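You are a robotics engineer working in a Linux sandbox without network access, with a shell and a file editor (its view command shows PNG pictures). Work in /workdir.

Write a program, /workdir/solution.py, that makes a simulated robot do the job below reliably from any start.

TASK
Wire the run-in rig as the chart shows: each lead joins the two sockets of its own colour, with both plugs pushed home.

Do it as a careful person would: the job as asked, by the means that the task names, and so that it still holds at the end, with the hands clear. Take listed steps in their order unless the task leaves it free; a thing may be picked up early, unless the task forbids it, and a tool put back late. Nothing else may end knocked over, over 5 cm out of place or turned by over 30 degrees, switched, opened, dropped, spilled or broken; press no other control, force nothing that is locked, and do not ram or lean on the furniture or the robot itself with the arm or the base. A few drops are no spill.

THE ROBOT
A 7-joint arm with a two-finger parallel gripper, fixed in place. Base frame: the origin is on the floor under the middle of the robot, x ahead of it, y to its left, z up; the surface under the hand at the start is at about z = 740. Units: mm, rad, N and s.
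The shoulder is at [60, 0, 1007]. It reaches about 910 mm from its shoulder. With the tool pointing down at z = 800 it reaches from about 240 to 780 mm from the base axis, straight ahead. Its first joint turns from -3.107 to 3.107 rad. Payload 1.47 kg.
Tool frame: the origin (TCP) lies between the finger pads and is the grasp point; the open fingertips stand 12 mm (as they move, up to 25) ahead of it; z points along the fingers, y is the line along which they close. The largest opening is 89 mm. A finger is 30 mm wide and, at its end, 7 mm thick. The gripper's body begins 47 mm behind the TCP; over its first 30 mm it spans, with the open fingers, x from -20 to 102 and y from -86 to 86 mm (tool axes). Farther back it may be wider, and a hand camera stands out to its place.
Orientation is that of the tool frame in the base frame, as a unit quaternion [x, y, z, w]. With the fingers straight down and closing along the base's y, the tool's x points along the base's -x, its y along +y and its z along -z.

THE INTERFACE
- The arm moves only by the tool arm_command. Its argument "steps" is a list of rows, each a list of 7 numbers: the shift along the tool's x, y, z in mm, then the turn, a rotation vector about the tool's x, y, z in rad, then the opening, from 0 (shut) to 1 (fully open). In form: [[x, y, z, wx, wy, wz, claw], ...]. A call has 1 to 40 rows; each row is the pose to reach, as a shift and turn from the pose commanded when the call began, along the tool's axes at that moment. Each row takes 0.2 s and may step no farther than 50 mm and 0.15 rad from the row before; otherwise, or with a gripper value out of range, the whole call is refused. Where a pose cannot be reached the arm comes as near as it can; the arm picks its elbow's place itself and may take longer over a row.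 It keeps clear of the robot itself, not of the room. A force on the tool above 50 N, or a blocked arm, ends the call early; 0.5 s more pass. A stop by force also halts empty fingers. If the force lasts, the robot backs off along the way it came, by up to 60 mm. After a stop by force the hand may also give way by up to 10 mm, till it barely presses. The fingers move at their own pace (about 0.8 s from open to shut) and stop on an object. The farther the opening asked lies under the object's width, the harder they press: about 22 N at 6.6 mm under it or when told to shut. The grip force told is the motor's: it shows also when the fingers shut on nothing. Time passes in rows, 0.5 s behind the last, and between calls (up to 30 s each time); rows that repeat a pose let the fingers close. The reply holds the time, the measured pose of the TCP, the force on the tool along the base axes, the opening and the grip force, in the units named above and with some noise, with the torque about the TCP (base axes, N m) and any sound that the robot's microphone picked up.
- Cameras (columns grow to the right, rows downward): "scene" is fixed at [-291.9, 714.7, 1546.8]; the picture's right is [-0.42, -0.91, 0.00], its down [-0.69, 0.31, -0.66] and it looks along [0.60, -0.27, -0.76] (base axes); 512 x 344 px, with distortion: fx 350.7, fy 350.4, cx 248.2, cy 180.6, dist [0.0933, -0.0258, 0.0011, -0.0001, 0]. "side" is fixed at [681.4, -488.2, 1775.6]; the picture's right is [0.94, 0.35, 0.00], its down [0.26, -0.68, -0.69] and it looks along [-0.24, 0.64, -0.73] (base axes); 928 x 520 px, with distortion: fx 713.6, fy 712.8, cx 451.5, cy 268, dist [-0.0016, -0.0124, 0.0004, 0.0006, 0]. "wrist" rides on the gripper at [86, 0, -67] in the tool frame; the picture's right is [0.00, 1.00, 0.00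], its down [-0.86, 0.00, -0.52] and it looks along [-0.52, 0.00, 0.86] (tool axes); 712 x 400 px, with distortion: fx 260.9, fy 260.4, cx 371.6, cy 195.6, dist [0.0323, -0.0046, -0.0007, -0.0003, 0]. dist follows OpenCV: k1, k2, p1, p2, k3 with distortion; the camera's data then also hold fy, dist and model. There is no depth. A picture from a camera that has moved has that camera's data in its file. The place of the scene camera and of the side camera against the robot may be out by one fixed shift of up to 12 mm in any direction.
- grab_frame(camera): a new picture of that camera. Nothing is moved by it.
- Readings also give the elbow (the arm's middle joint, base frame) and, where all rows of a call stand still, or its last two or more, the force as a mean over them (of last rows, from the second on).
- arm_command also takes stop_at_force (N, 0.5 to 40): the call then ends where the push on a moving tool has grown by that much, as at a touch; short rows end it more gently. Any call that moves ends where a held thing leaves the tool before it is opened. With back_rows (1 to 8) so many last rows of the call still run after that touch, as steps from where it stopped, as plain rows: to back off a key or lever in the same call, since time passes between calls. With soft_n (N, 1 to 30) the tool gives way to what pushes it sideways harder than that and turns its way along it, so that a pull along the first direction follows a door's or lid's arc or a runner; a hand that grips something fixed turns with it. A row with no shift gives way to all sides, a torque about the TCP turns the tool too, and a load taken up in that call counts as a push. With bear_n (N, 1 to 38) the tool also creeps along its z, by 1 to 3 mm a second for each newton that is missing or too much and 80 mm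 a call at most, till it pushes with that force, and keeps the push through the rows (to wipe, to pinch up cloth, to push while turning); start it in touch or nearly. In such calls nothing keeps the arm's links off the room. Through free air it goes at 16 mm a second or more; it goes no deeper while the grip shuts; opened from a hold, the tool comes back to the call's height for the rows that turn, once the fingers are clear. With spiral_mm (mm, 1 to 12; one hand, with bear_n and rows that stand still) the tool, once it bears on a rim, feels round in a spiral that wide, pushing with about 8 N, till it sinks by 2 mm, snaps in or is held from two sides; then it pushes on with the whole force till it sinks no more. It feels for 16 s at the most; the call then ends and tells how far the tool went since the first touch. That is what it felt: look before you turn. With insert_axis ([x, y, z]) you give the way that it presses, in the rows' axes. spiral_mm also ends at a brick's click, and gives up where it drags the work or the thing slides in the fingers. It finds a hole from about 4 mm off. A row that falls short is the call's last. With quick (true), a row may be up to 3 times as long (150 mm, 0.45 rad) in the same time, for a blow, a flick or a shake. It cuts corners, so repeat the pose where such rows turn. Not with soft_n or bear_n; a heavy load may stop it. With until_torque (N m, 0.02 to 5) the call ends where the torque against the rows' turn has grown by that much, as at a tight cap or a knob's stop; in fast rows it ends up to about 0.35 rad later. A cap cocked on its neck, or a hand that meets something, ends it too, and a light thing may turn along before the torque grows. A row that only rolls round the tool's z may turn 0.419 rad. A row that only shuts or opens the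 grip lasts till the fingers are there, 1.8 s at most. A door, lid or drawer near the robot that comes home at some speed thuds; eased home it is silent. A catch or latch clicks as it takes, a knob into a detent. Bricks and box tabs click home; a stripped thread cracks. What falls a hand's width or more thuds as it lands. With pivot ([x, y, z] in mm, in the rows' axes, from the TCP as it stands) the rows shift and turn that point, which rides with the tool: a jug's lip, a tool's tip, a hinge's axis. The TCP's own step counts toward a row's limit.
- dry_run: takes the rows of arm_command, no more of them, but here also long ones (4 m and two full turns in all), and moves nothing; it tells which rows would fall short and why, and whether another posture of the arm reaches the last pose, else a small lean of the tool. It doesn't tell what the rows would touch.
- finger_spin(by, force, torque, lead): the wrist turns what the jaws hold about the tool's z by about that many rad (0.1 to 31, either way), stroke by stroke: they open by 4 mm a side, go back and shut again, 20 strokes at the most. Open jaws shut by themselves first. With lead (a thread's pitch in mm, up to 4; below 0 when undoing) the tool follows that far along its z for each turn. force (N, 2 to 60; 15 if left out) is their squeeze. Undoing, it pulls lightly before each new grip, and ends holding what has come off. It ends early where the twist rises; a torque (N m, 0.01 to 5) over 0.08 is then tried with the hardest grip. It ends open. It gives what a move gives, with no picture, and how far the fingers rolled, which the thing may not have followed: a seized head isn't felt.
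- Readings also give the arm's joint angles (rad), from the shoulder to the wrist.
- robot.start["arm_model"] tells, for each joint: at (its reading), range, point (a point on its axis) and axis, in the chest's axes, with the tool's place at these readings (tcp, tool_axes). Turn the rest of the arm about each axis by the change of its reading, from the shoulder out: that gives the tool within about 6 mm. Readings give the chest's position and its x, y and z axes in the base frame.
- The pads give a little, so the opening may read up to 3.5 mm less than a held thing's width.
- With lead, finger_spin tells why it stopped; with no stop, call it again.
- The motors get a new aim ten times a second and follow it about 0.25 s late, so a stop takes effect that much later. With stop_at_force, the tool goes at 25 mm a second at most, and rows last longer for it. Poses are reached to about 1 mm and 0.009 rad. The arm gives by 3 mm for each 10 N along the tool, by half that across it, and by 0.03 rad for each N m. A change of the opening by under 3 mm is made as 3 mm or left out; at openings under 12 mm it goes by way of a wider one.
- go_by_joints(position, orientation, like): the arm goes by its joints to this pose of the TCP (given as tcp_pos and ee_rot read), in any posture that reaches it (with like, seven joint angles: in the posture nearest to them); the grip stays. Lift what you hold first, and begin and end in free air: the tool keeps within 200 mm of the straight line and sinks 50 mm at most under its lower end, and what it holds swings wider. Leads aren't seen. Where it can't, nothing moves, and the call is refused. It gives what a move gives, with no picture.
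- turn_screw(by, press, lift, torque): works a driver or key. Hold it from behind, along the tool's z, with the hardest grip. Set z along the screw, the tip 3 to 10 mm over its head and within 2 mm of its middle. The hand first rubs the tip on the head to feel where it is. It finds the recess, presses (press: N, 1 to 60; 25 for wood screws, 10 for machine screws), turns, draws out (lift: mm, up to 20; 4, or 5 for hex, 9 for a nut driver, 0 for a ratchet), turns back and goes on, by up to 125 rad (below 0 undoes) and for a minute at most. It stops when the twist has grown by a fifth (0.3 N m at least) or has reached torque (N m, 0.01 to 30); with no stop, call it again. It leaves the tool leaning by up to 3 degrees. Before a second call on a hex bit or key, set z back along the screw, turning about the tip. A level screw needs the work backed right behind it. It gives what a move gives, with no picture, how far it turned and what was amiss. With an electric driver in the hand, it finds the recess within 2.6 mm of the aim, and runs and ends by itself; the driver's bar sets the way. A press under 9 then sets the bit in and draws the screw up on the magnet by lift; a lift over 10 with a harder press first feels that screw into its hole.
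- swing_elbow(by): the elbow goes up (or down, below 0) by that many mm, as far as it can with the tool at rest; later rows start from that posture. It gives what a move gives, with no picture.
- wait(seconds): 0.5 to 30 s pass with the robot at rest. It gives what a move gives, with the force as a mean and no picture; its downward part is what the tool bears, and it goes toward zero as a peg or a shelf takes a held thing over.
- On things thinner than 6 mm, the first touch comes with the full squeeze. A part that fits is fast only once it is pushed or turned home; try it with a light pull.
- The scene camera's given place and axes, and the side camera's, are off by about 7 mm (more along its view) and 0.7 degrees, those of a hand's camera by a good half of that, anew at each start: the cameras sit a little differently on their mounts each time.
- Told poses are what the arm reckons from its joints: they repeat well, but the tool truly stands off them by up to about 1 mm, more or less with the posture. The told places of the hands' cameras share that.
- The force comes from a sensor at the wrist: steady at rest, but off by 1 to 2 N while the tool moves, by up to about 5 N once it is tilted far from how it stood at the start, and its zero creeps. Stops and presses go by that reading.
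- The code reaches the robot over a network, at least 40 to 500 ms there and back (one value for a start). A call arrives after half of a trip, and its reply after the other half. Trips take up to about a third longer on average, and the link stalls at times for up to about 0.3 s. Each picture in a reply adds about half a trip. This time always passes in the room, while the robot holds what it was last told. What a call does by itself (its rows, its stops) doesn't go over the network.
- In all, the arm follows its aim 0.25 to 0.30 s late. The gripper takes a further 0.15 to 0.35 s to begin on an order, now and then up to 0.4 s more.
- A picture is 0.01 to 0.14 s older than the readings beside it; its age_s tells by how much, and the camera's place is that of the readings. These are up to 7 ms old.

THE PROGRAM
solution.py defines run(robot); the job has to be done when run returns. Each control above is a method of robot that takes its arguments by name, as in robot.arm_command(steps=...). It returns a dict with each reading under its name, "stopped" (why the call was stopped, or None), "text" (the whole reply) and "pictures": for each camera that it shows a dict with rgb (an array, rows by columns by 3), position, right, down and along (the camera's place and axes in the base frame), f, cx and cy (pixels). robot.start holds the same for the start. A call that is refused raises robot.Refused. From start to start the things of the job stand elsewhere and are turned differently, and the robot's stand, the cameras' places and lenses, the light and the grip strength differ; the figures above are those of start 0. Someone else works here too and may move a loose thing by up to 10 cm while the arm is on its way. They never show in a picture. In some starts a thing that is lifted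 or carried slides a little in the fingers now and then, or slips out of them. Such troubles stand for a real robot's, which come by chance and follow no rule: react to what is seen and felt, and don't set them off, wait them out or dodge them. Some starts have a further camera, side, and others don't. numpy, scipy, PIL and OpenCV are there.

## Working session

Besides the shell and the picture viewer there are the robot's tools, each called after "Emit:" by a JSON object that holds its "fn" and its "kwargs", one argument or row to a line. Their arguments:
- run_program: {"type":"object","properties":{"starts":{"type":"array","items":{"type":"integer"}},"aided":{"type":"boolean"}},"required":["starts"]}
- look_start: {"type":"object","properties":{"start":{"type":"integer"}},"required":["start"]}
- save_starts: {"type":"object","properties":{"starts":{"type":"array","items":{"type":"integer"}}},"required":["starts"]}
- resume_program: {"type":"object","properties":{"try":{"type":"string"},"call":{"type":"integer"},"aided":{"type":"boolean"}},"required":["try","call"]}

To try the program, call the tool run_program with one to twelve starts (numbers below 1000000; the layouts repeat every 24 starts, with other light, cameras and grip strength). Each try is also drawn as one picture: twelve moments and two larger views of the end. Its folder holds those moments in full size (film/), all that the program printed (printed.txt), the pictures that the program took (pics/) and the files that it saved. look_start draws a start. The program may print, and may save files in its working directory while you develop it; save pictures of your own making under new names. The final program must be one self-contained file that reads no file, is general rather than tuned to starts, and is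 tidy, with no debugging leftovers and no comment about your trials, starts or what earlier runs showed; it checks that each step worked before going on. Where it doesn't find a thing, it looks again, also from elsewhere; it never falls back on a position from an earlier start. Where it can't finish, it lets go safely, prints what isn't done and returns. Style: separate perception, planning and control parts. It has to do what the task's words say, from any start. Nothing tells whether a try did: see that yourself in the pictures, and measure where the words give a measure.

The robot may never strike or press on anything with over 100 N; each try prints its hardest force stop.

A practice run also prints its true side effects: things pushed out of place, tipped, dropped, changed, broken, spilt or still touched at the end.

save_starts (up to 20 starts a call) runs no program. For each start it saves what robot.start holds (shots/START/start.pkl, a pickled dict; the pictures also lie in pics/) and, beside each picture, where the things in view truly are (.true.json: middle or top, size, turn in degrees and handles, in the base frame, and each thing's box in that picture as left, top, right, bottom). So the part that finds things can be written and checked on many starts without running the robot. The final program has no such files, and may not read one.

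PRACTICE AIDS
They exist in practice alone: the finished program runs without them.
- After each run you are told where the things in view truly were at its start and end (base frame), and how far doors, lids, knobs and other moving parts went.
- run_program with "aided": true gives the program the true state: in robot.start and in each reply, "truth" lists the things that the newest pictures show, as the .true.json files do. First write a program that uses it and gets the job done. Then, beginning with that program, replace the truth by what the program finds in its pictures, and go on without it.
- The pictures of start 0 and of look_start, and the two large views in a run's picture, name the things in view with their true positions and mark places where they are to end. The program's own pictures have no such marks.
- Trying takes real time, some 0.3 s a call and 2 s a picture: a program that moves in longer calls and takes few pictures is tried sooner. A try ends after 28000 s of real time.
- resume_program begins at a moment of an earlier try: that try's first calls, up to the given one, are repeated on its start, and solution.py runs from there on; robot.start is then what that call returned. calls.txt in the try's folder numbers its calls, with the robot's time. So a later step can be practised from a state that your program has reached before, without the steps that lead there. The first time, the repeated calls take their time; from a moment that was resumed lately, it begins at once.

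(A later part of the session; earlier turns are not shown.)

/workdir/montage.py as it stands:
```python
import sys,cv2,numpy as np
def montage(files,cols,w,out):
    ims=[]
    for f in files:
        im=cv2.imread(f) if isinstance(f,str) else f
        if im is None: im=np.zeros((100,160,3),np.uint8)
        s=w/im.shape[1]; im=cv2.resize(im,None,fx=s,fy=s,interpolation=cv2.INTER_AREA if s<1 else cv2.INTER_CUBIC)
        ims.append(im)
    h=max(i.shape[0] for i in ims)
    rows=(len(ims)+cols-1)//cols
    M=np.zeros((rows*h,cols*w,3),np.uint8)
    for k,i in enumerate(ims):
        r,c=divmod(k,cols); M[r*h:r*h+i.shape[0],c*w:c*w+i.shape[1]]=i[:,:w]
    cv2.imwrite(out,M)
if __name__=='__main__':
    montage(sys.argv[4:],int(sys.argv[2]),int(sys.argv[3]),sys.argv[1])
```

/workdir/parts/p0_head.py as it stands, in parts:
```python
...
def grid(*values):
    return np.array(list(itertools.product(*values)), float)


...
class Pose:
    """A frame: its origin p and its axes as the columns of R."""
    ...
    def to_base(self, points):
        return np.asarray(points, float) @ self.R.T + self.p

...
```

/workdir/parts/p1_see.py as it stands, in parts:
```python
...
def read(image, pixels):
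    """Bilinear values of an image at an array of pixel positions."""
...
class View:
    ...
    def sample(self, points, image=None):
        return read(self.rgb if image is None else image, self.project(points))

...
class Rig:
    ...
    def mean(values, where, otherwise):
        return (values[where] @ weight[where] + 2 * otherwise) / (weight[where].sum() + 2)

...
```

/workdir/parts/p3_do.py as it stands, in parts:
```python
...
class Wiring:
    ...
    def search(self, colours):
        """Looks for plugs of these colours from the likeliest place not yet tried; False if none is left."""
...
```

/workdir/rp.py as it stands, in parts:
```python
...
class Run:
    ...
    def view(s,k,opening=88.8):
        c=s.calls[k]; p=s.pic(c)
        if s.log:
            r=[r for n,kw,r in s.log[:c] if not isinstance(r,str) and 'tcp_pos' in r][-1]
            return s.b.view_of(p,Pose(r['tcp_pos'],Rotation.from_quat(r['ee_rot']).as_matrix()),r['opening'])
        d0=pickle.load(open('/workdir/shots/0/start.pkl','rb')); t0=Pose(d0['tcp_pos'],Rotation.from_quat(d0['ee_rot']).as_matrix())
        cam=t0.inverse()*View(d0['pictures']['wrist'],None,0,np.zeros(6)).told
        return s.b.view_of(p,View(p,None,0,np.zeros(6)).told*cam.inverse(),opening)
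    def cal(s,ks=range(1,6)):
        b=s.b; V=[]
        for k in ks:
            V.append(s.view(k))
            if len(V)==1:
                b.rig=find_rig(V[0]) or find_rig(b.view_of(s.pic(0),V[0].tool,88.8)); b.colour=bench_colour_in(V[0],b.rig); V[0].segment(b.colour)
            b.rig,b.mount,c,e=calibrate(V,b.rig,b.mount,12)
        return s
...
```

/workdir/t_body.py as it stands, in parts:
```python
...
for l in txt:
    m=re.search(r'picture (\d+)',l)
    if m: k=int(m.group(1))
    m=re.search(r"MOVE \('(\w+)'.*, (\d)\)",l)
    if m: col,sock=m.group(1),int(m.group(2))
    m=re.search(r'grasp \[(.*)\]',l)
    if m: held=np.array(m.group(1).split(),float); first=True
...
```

View /workdir/tmp/m.png

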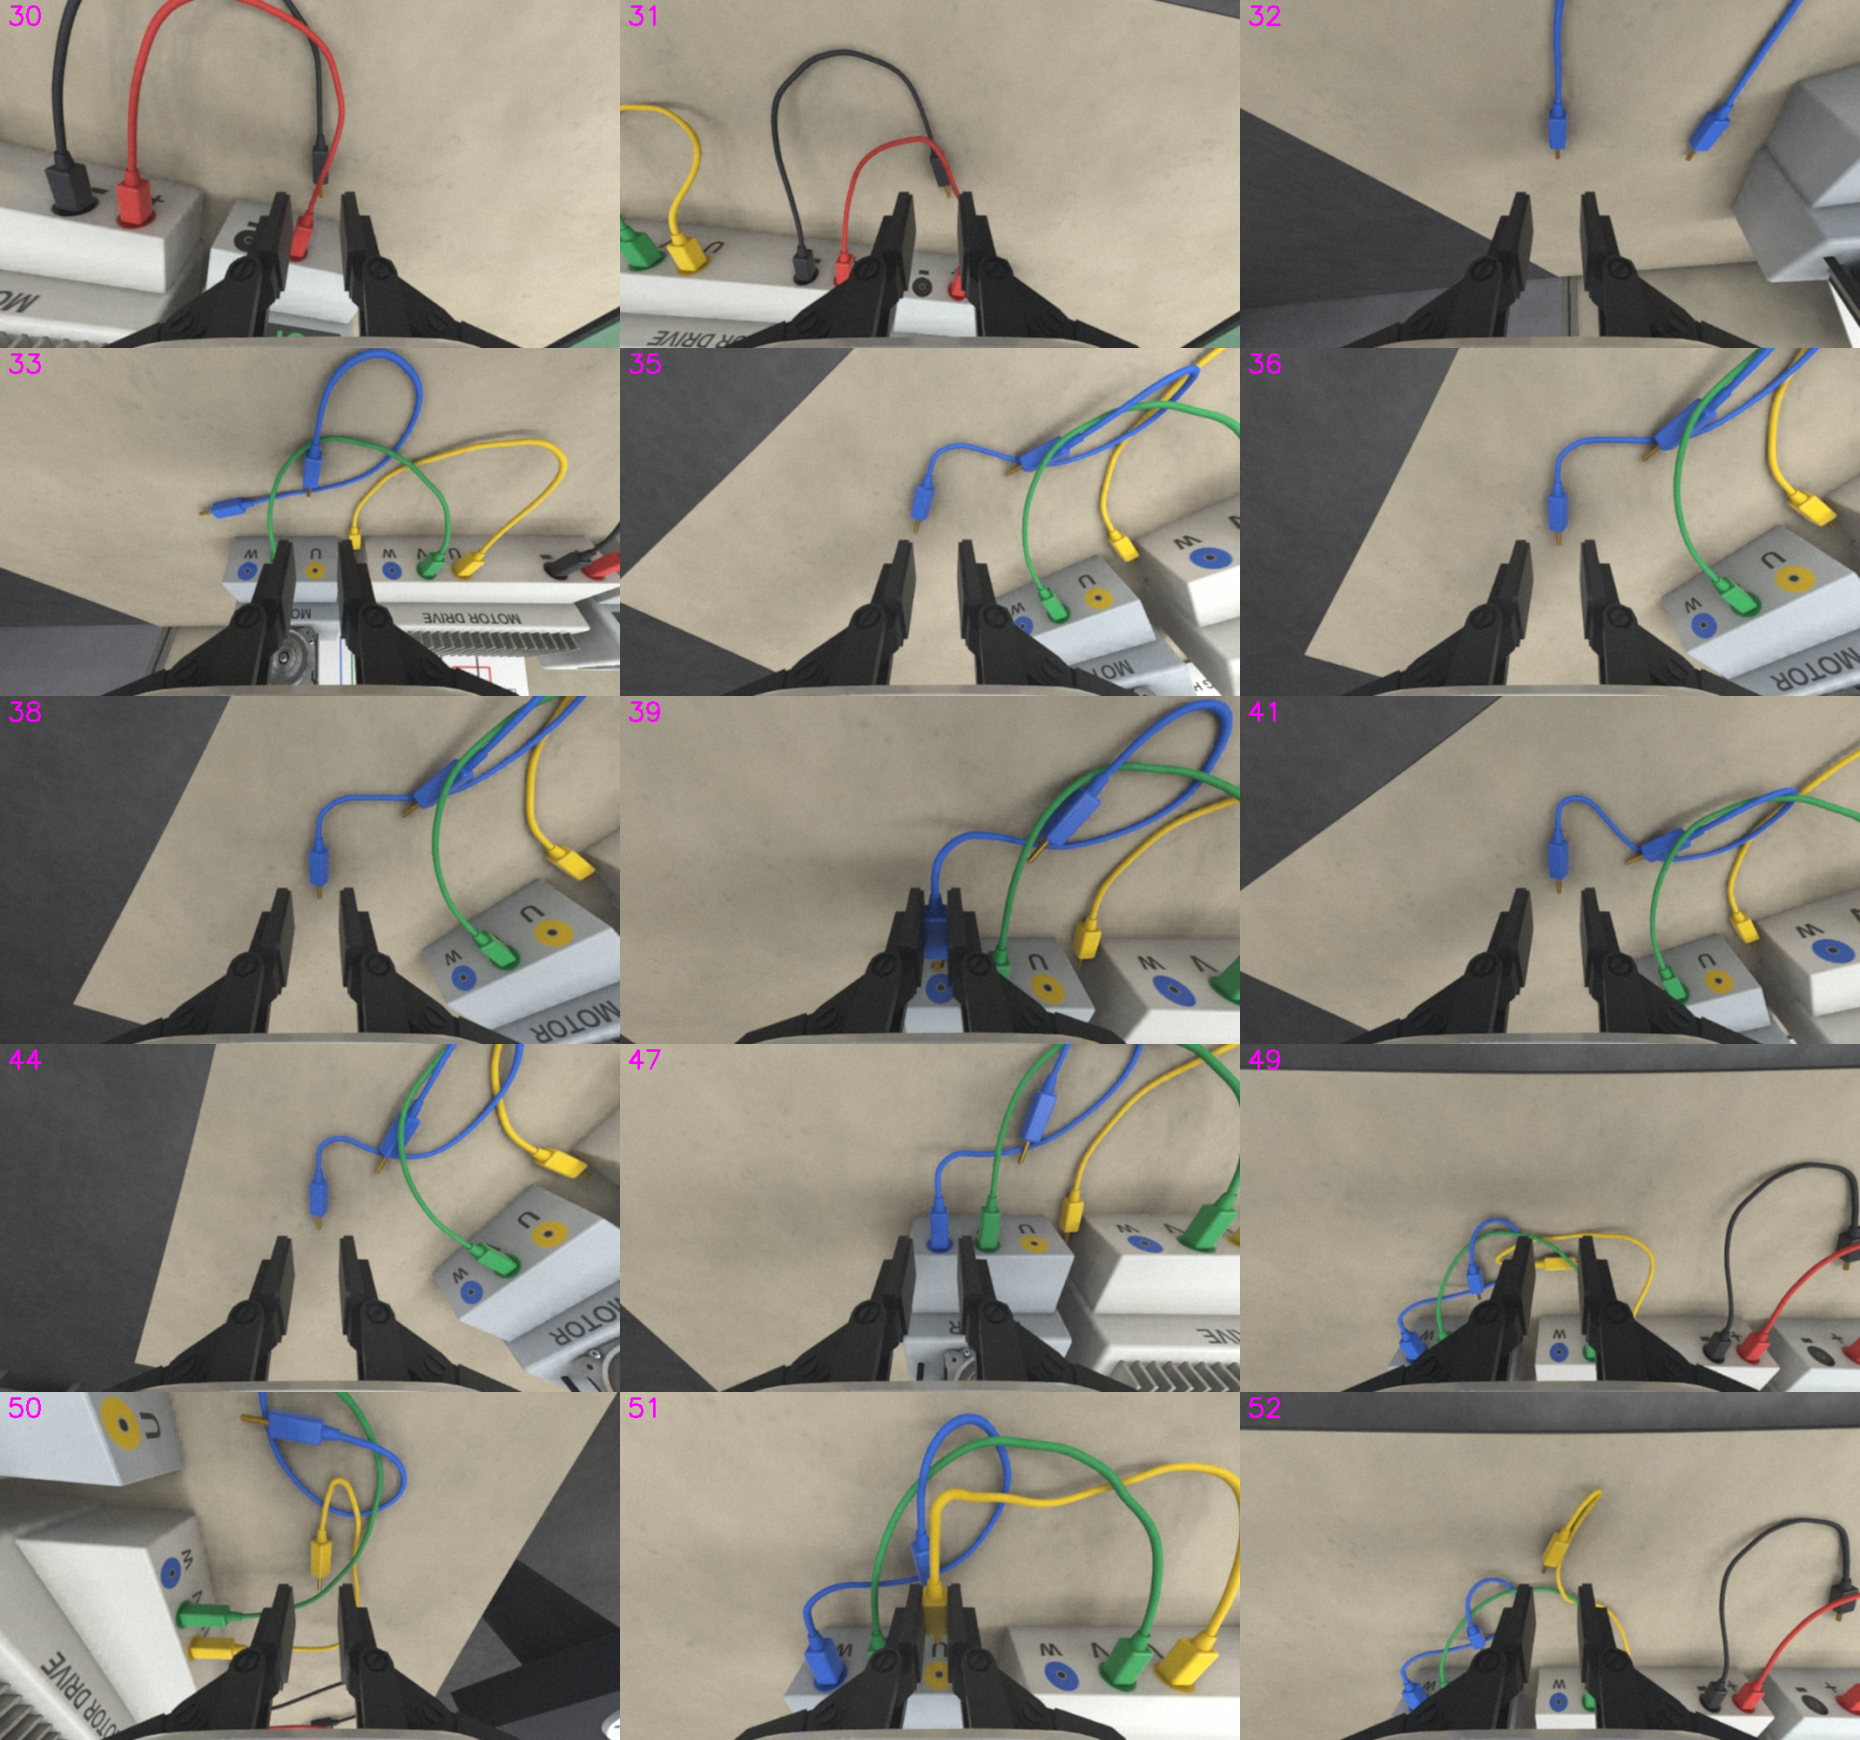

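```bash
cd /workdir && ls -la runs/008_start4 runs/008_start1; ls runs/008_start4/pics | head -5; cat runs/008_start4/pics/*180_wrist.json 2>/dev/null | head -c 1500; grep -n "picture 3[678] \|picture 4[1-5] " runs/008_start4/printed.txt; ls runs/008_start4/film
```

```text
runs/008_start1:
total 1648
drwxr-xr-x  4 agent agent    4096 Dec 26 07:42 .
drwxr-xr-x 12 agent agent    4096 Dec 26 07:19 ..
-rw-r--r--  1 agent agent    6256 Jan  1  1970 calls.txt
drwxr-xr-x  2 agent agent    4096 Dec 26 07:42 film
-rw-r--r--  1 agent agent 1566142 Jan  1  1970 film.png
drwxr-xr-x  2 agent agent    4096 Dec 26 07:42 pics
-rw-r--r--  1 agent agent   15740 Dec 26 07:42 printed.txt
-rw-r--r--  1 agent agent   74340 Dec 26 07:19 solution.py

runs/008_start4:
total 1604
drwxr-xr-x  4 agent agent    4096 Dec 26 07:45 .
drwxr-xr-x 12 agent agent    4096 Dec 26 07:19 ..
-rw-r--r--  1 agent agent    5902 Jan  1  1970 calls.txt
drwxr-xr-x  2 agent agent    4096 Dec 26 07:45 film
-rw-r--r--  1 agent agent 1517714 Jan  1  1970 film.png
drwxr-xr-x  2 agent agent    4096 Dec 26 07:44 pics
-rw-r--r--  1 agent agent   17303 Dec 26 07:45 printed.txt
-rw-r--r--  1 agent agent   74340 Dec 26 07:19 solution.py
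000_scene.json
000_scene.png
000_side.json
000_side.png
000_wrist.json
170: 450.3    picture 36 call 177
173: 462.4    picture 37 call 183
178: 470.9    picture 38 call 185
189: 507.6    picture 41 call 199
192: 519.0    picture 42 call 205
197: 524.2    picture 43 call 207
200: 536.2    picture 44 call 213
205: 542.4    picture 45 call 215
00_0s.png
01_49s.png
02_74s.png
03_107s.png
04_138s.png
05_180s.png
06_226s.png
07_280s.png
08_348s.png
09_441s.png
10_554s.png
11_659s.png
```

```bash
cd /workdir && cat > t_pin.py <<'EOF'
from rp import *
R=Run(sys.argv[1]).cal(); b=R.b; print(b.mount)
txt=open(R.dir+'/printed.txt').read().splitlines()
ims=[]
for i,l in enumerate(txt):
    m=re.search(r'picture (\d+)',l)
    if m: k=int(m.group(1))
    m=re.search(r"MOVE \('(\w+)'.*, (\d)\)",l)
    if m: col,sock=m.group(1),int(m.group(2))
    m=re.search(r'grasp \[(.*)\]',l)
    if m: held=np.array(m.group(1).split(),float); first=True
    if ' pin ' in l and first:
        first=False
        v=R.view(k,13); plug=v.tool*Pose(held,np.diag([-1.,1,-1]))
        xs,ys=np.arange(-45,75,.25),np.arange(-16,16.01,.25)
        im=v.sample(plug.to_base(grid(xs,ys,[0]))).reshape(len(xs),len(ys),3)[::-1,::-1,::-1].clip(0,255).astype(np.uint8).copy()
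        im=(255*(im/255.)**.7).astype(np.uint8)
        for y in range(0,len(xs),8): im[y:y+2,len(ys)//2]=(255,255,255)
        im[int((75-30)/.25),:20]=(255,0,255)
        d=[t for t in txt[i:i+4] if 'depth' in t]
        cv2.putText(im,l.split('pin')[1].replace(' ','')[:16] if 0 else str(k)+(' MISS' if d and float(d[0].split('[')[1].split()[0])<3 else ''),(2,14),0,.5,(255,0,255),2)
        ims.append(cv2.resize(im,None,fx=1.4,fy=1.4,interpolation=cv2.INTER_CUBIC))
        own=v.sample(plug.to_base(grid(np.arange(-36,-26,.5),ys,[0])),v.maps[col]).reshape(-1,len(ys)).mean(0)*(np.abs(ys)<5.5)
        print(k,col,l.split('pin')[1],'boot',round(own@ys/own.sum(),2),d and d[0].split('depth')[1])
cv2.imwrite('tmp/m.png',np.hstack(ims[:11]))
EOF
python3 t_pin.py 008_start1
```

```text
[ 3.39  3.15 -4.86 -0.   -0.    0.01]
7 green  [-0.  -0.6 -0.1] boot 0.14  [ 5.3  0.  -0.1] F [-5.3  0.8  2.1]
10 yellow  [ 0.8 -0.8  0.7] boot 0.11  [ 5.5 -0.1  0.1] F [-4.4  1.7  1.2]
13 yellow  [ 0.2 -0.4  0.5] boot -0.26  [5.8 0.1 0.1] F [-5.2  0.1  1.1]
16 green  [-1.2 -0.4 -0.9] boot -0.38  [ 5.4  0.2 -0. ] F [-4.5  0.1  1. ]
19 black  [ 0.6 -0.8  0.6] boot 0.13  [ 0.6 -0.   0. ] F [-18.6  -1.6   6.6]
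23 red  [ 0.6 -0.4  0.3] boot 0.02  [0.9 0.1 0.2] F [-18.2  -2.4   6.9]
29 black  [ 1.  -0.8  0.4] boot -0.17  [ 5.1 -0.2  0.1] F [-4.4 -1.6  1.7]
35 red  [ 1.2 -0.4  0.7] boot -0.2  [ 5.4  0.2 -0.2] F [-4.  -1.3  1.5]
38 blue  [-1.  -0.6  0.1] boot 0.07  [ 5.3 -0.  -0.4] F [-4.5 -0.4  1.2]
53 blue  [ 0.2 -0.8  0.3] boot 0.18  [ 1.  -0.3 -0.6] F [-16.2   3.8   6.8]
```

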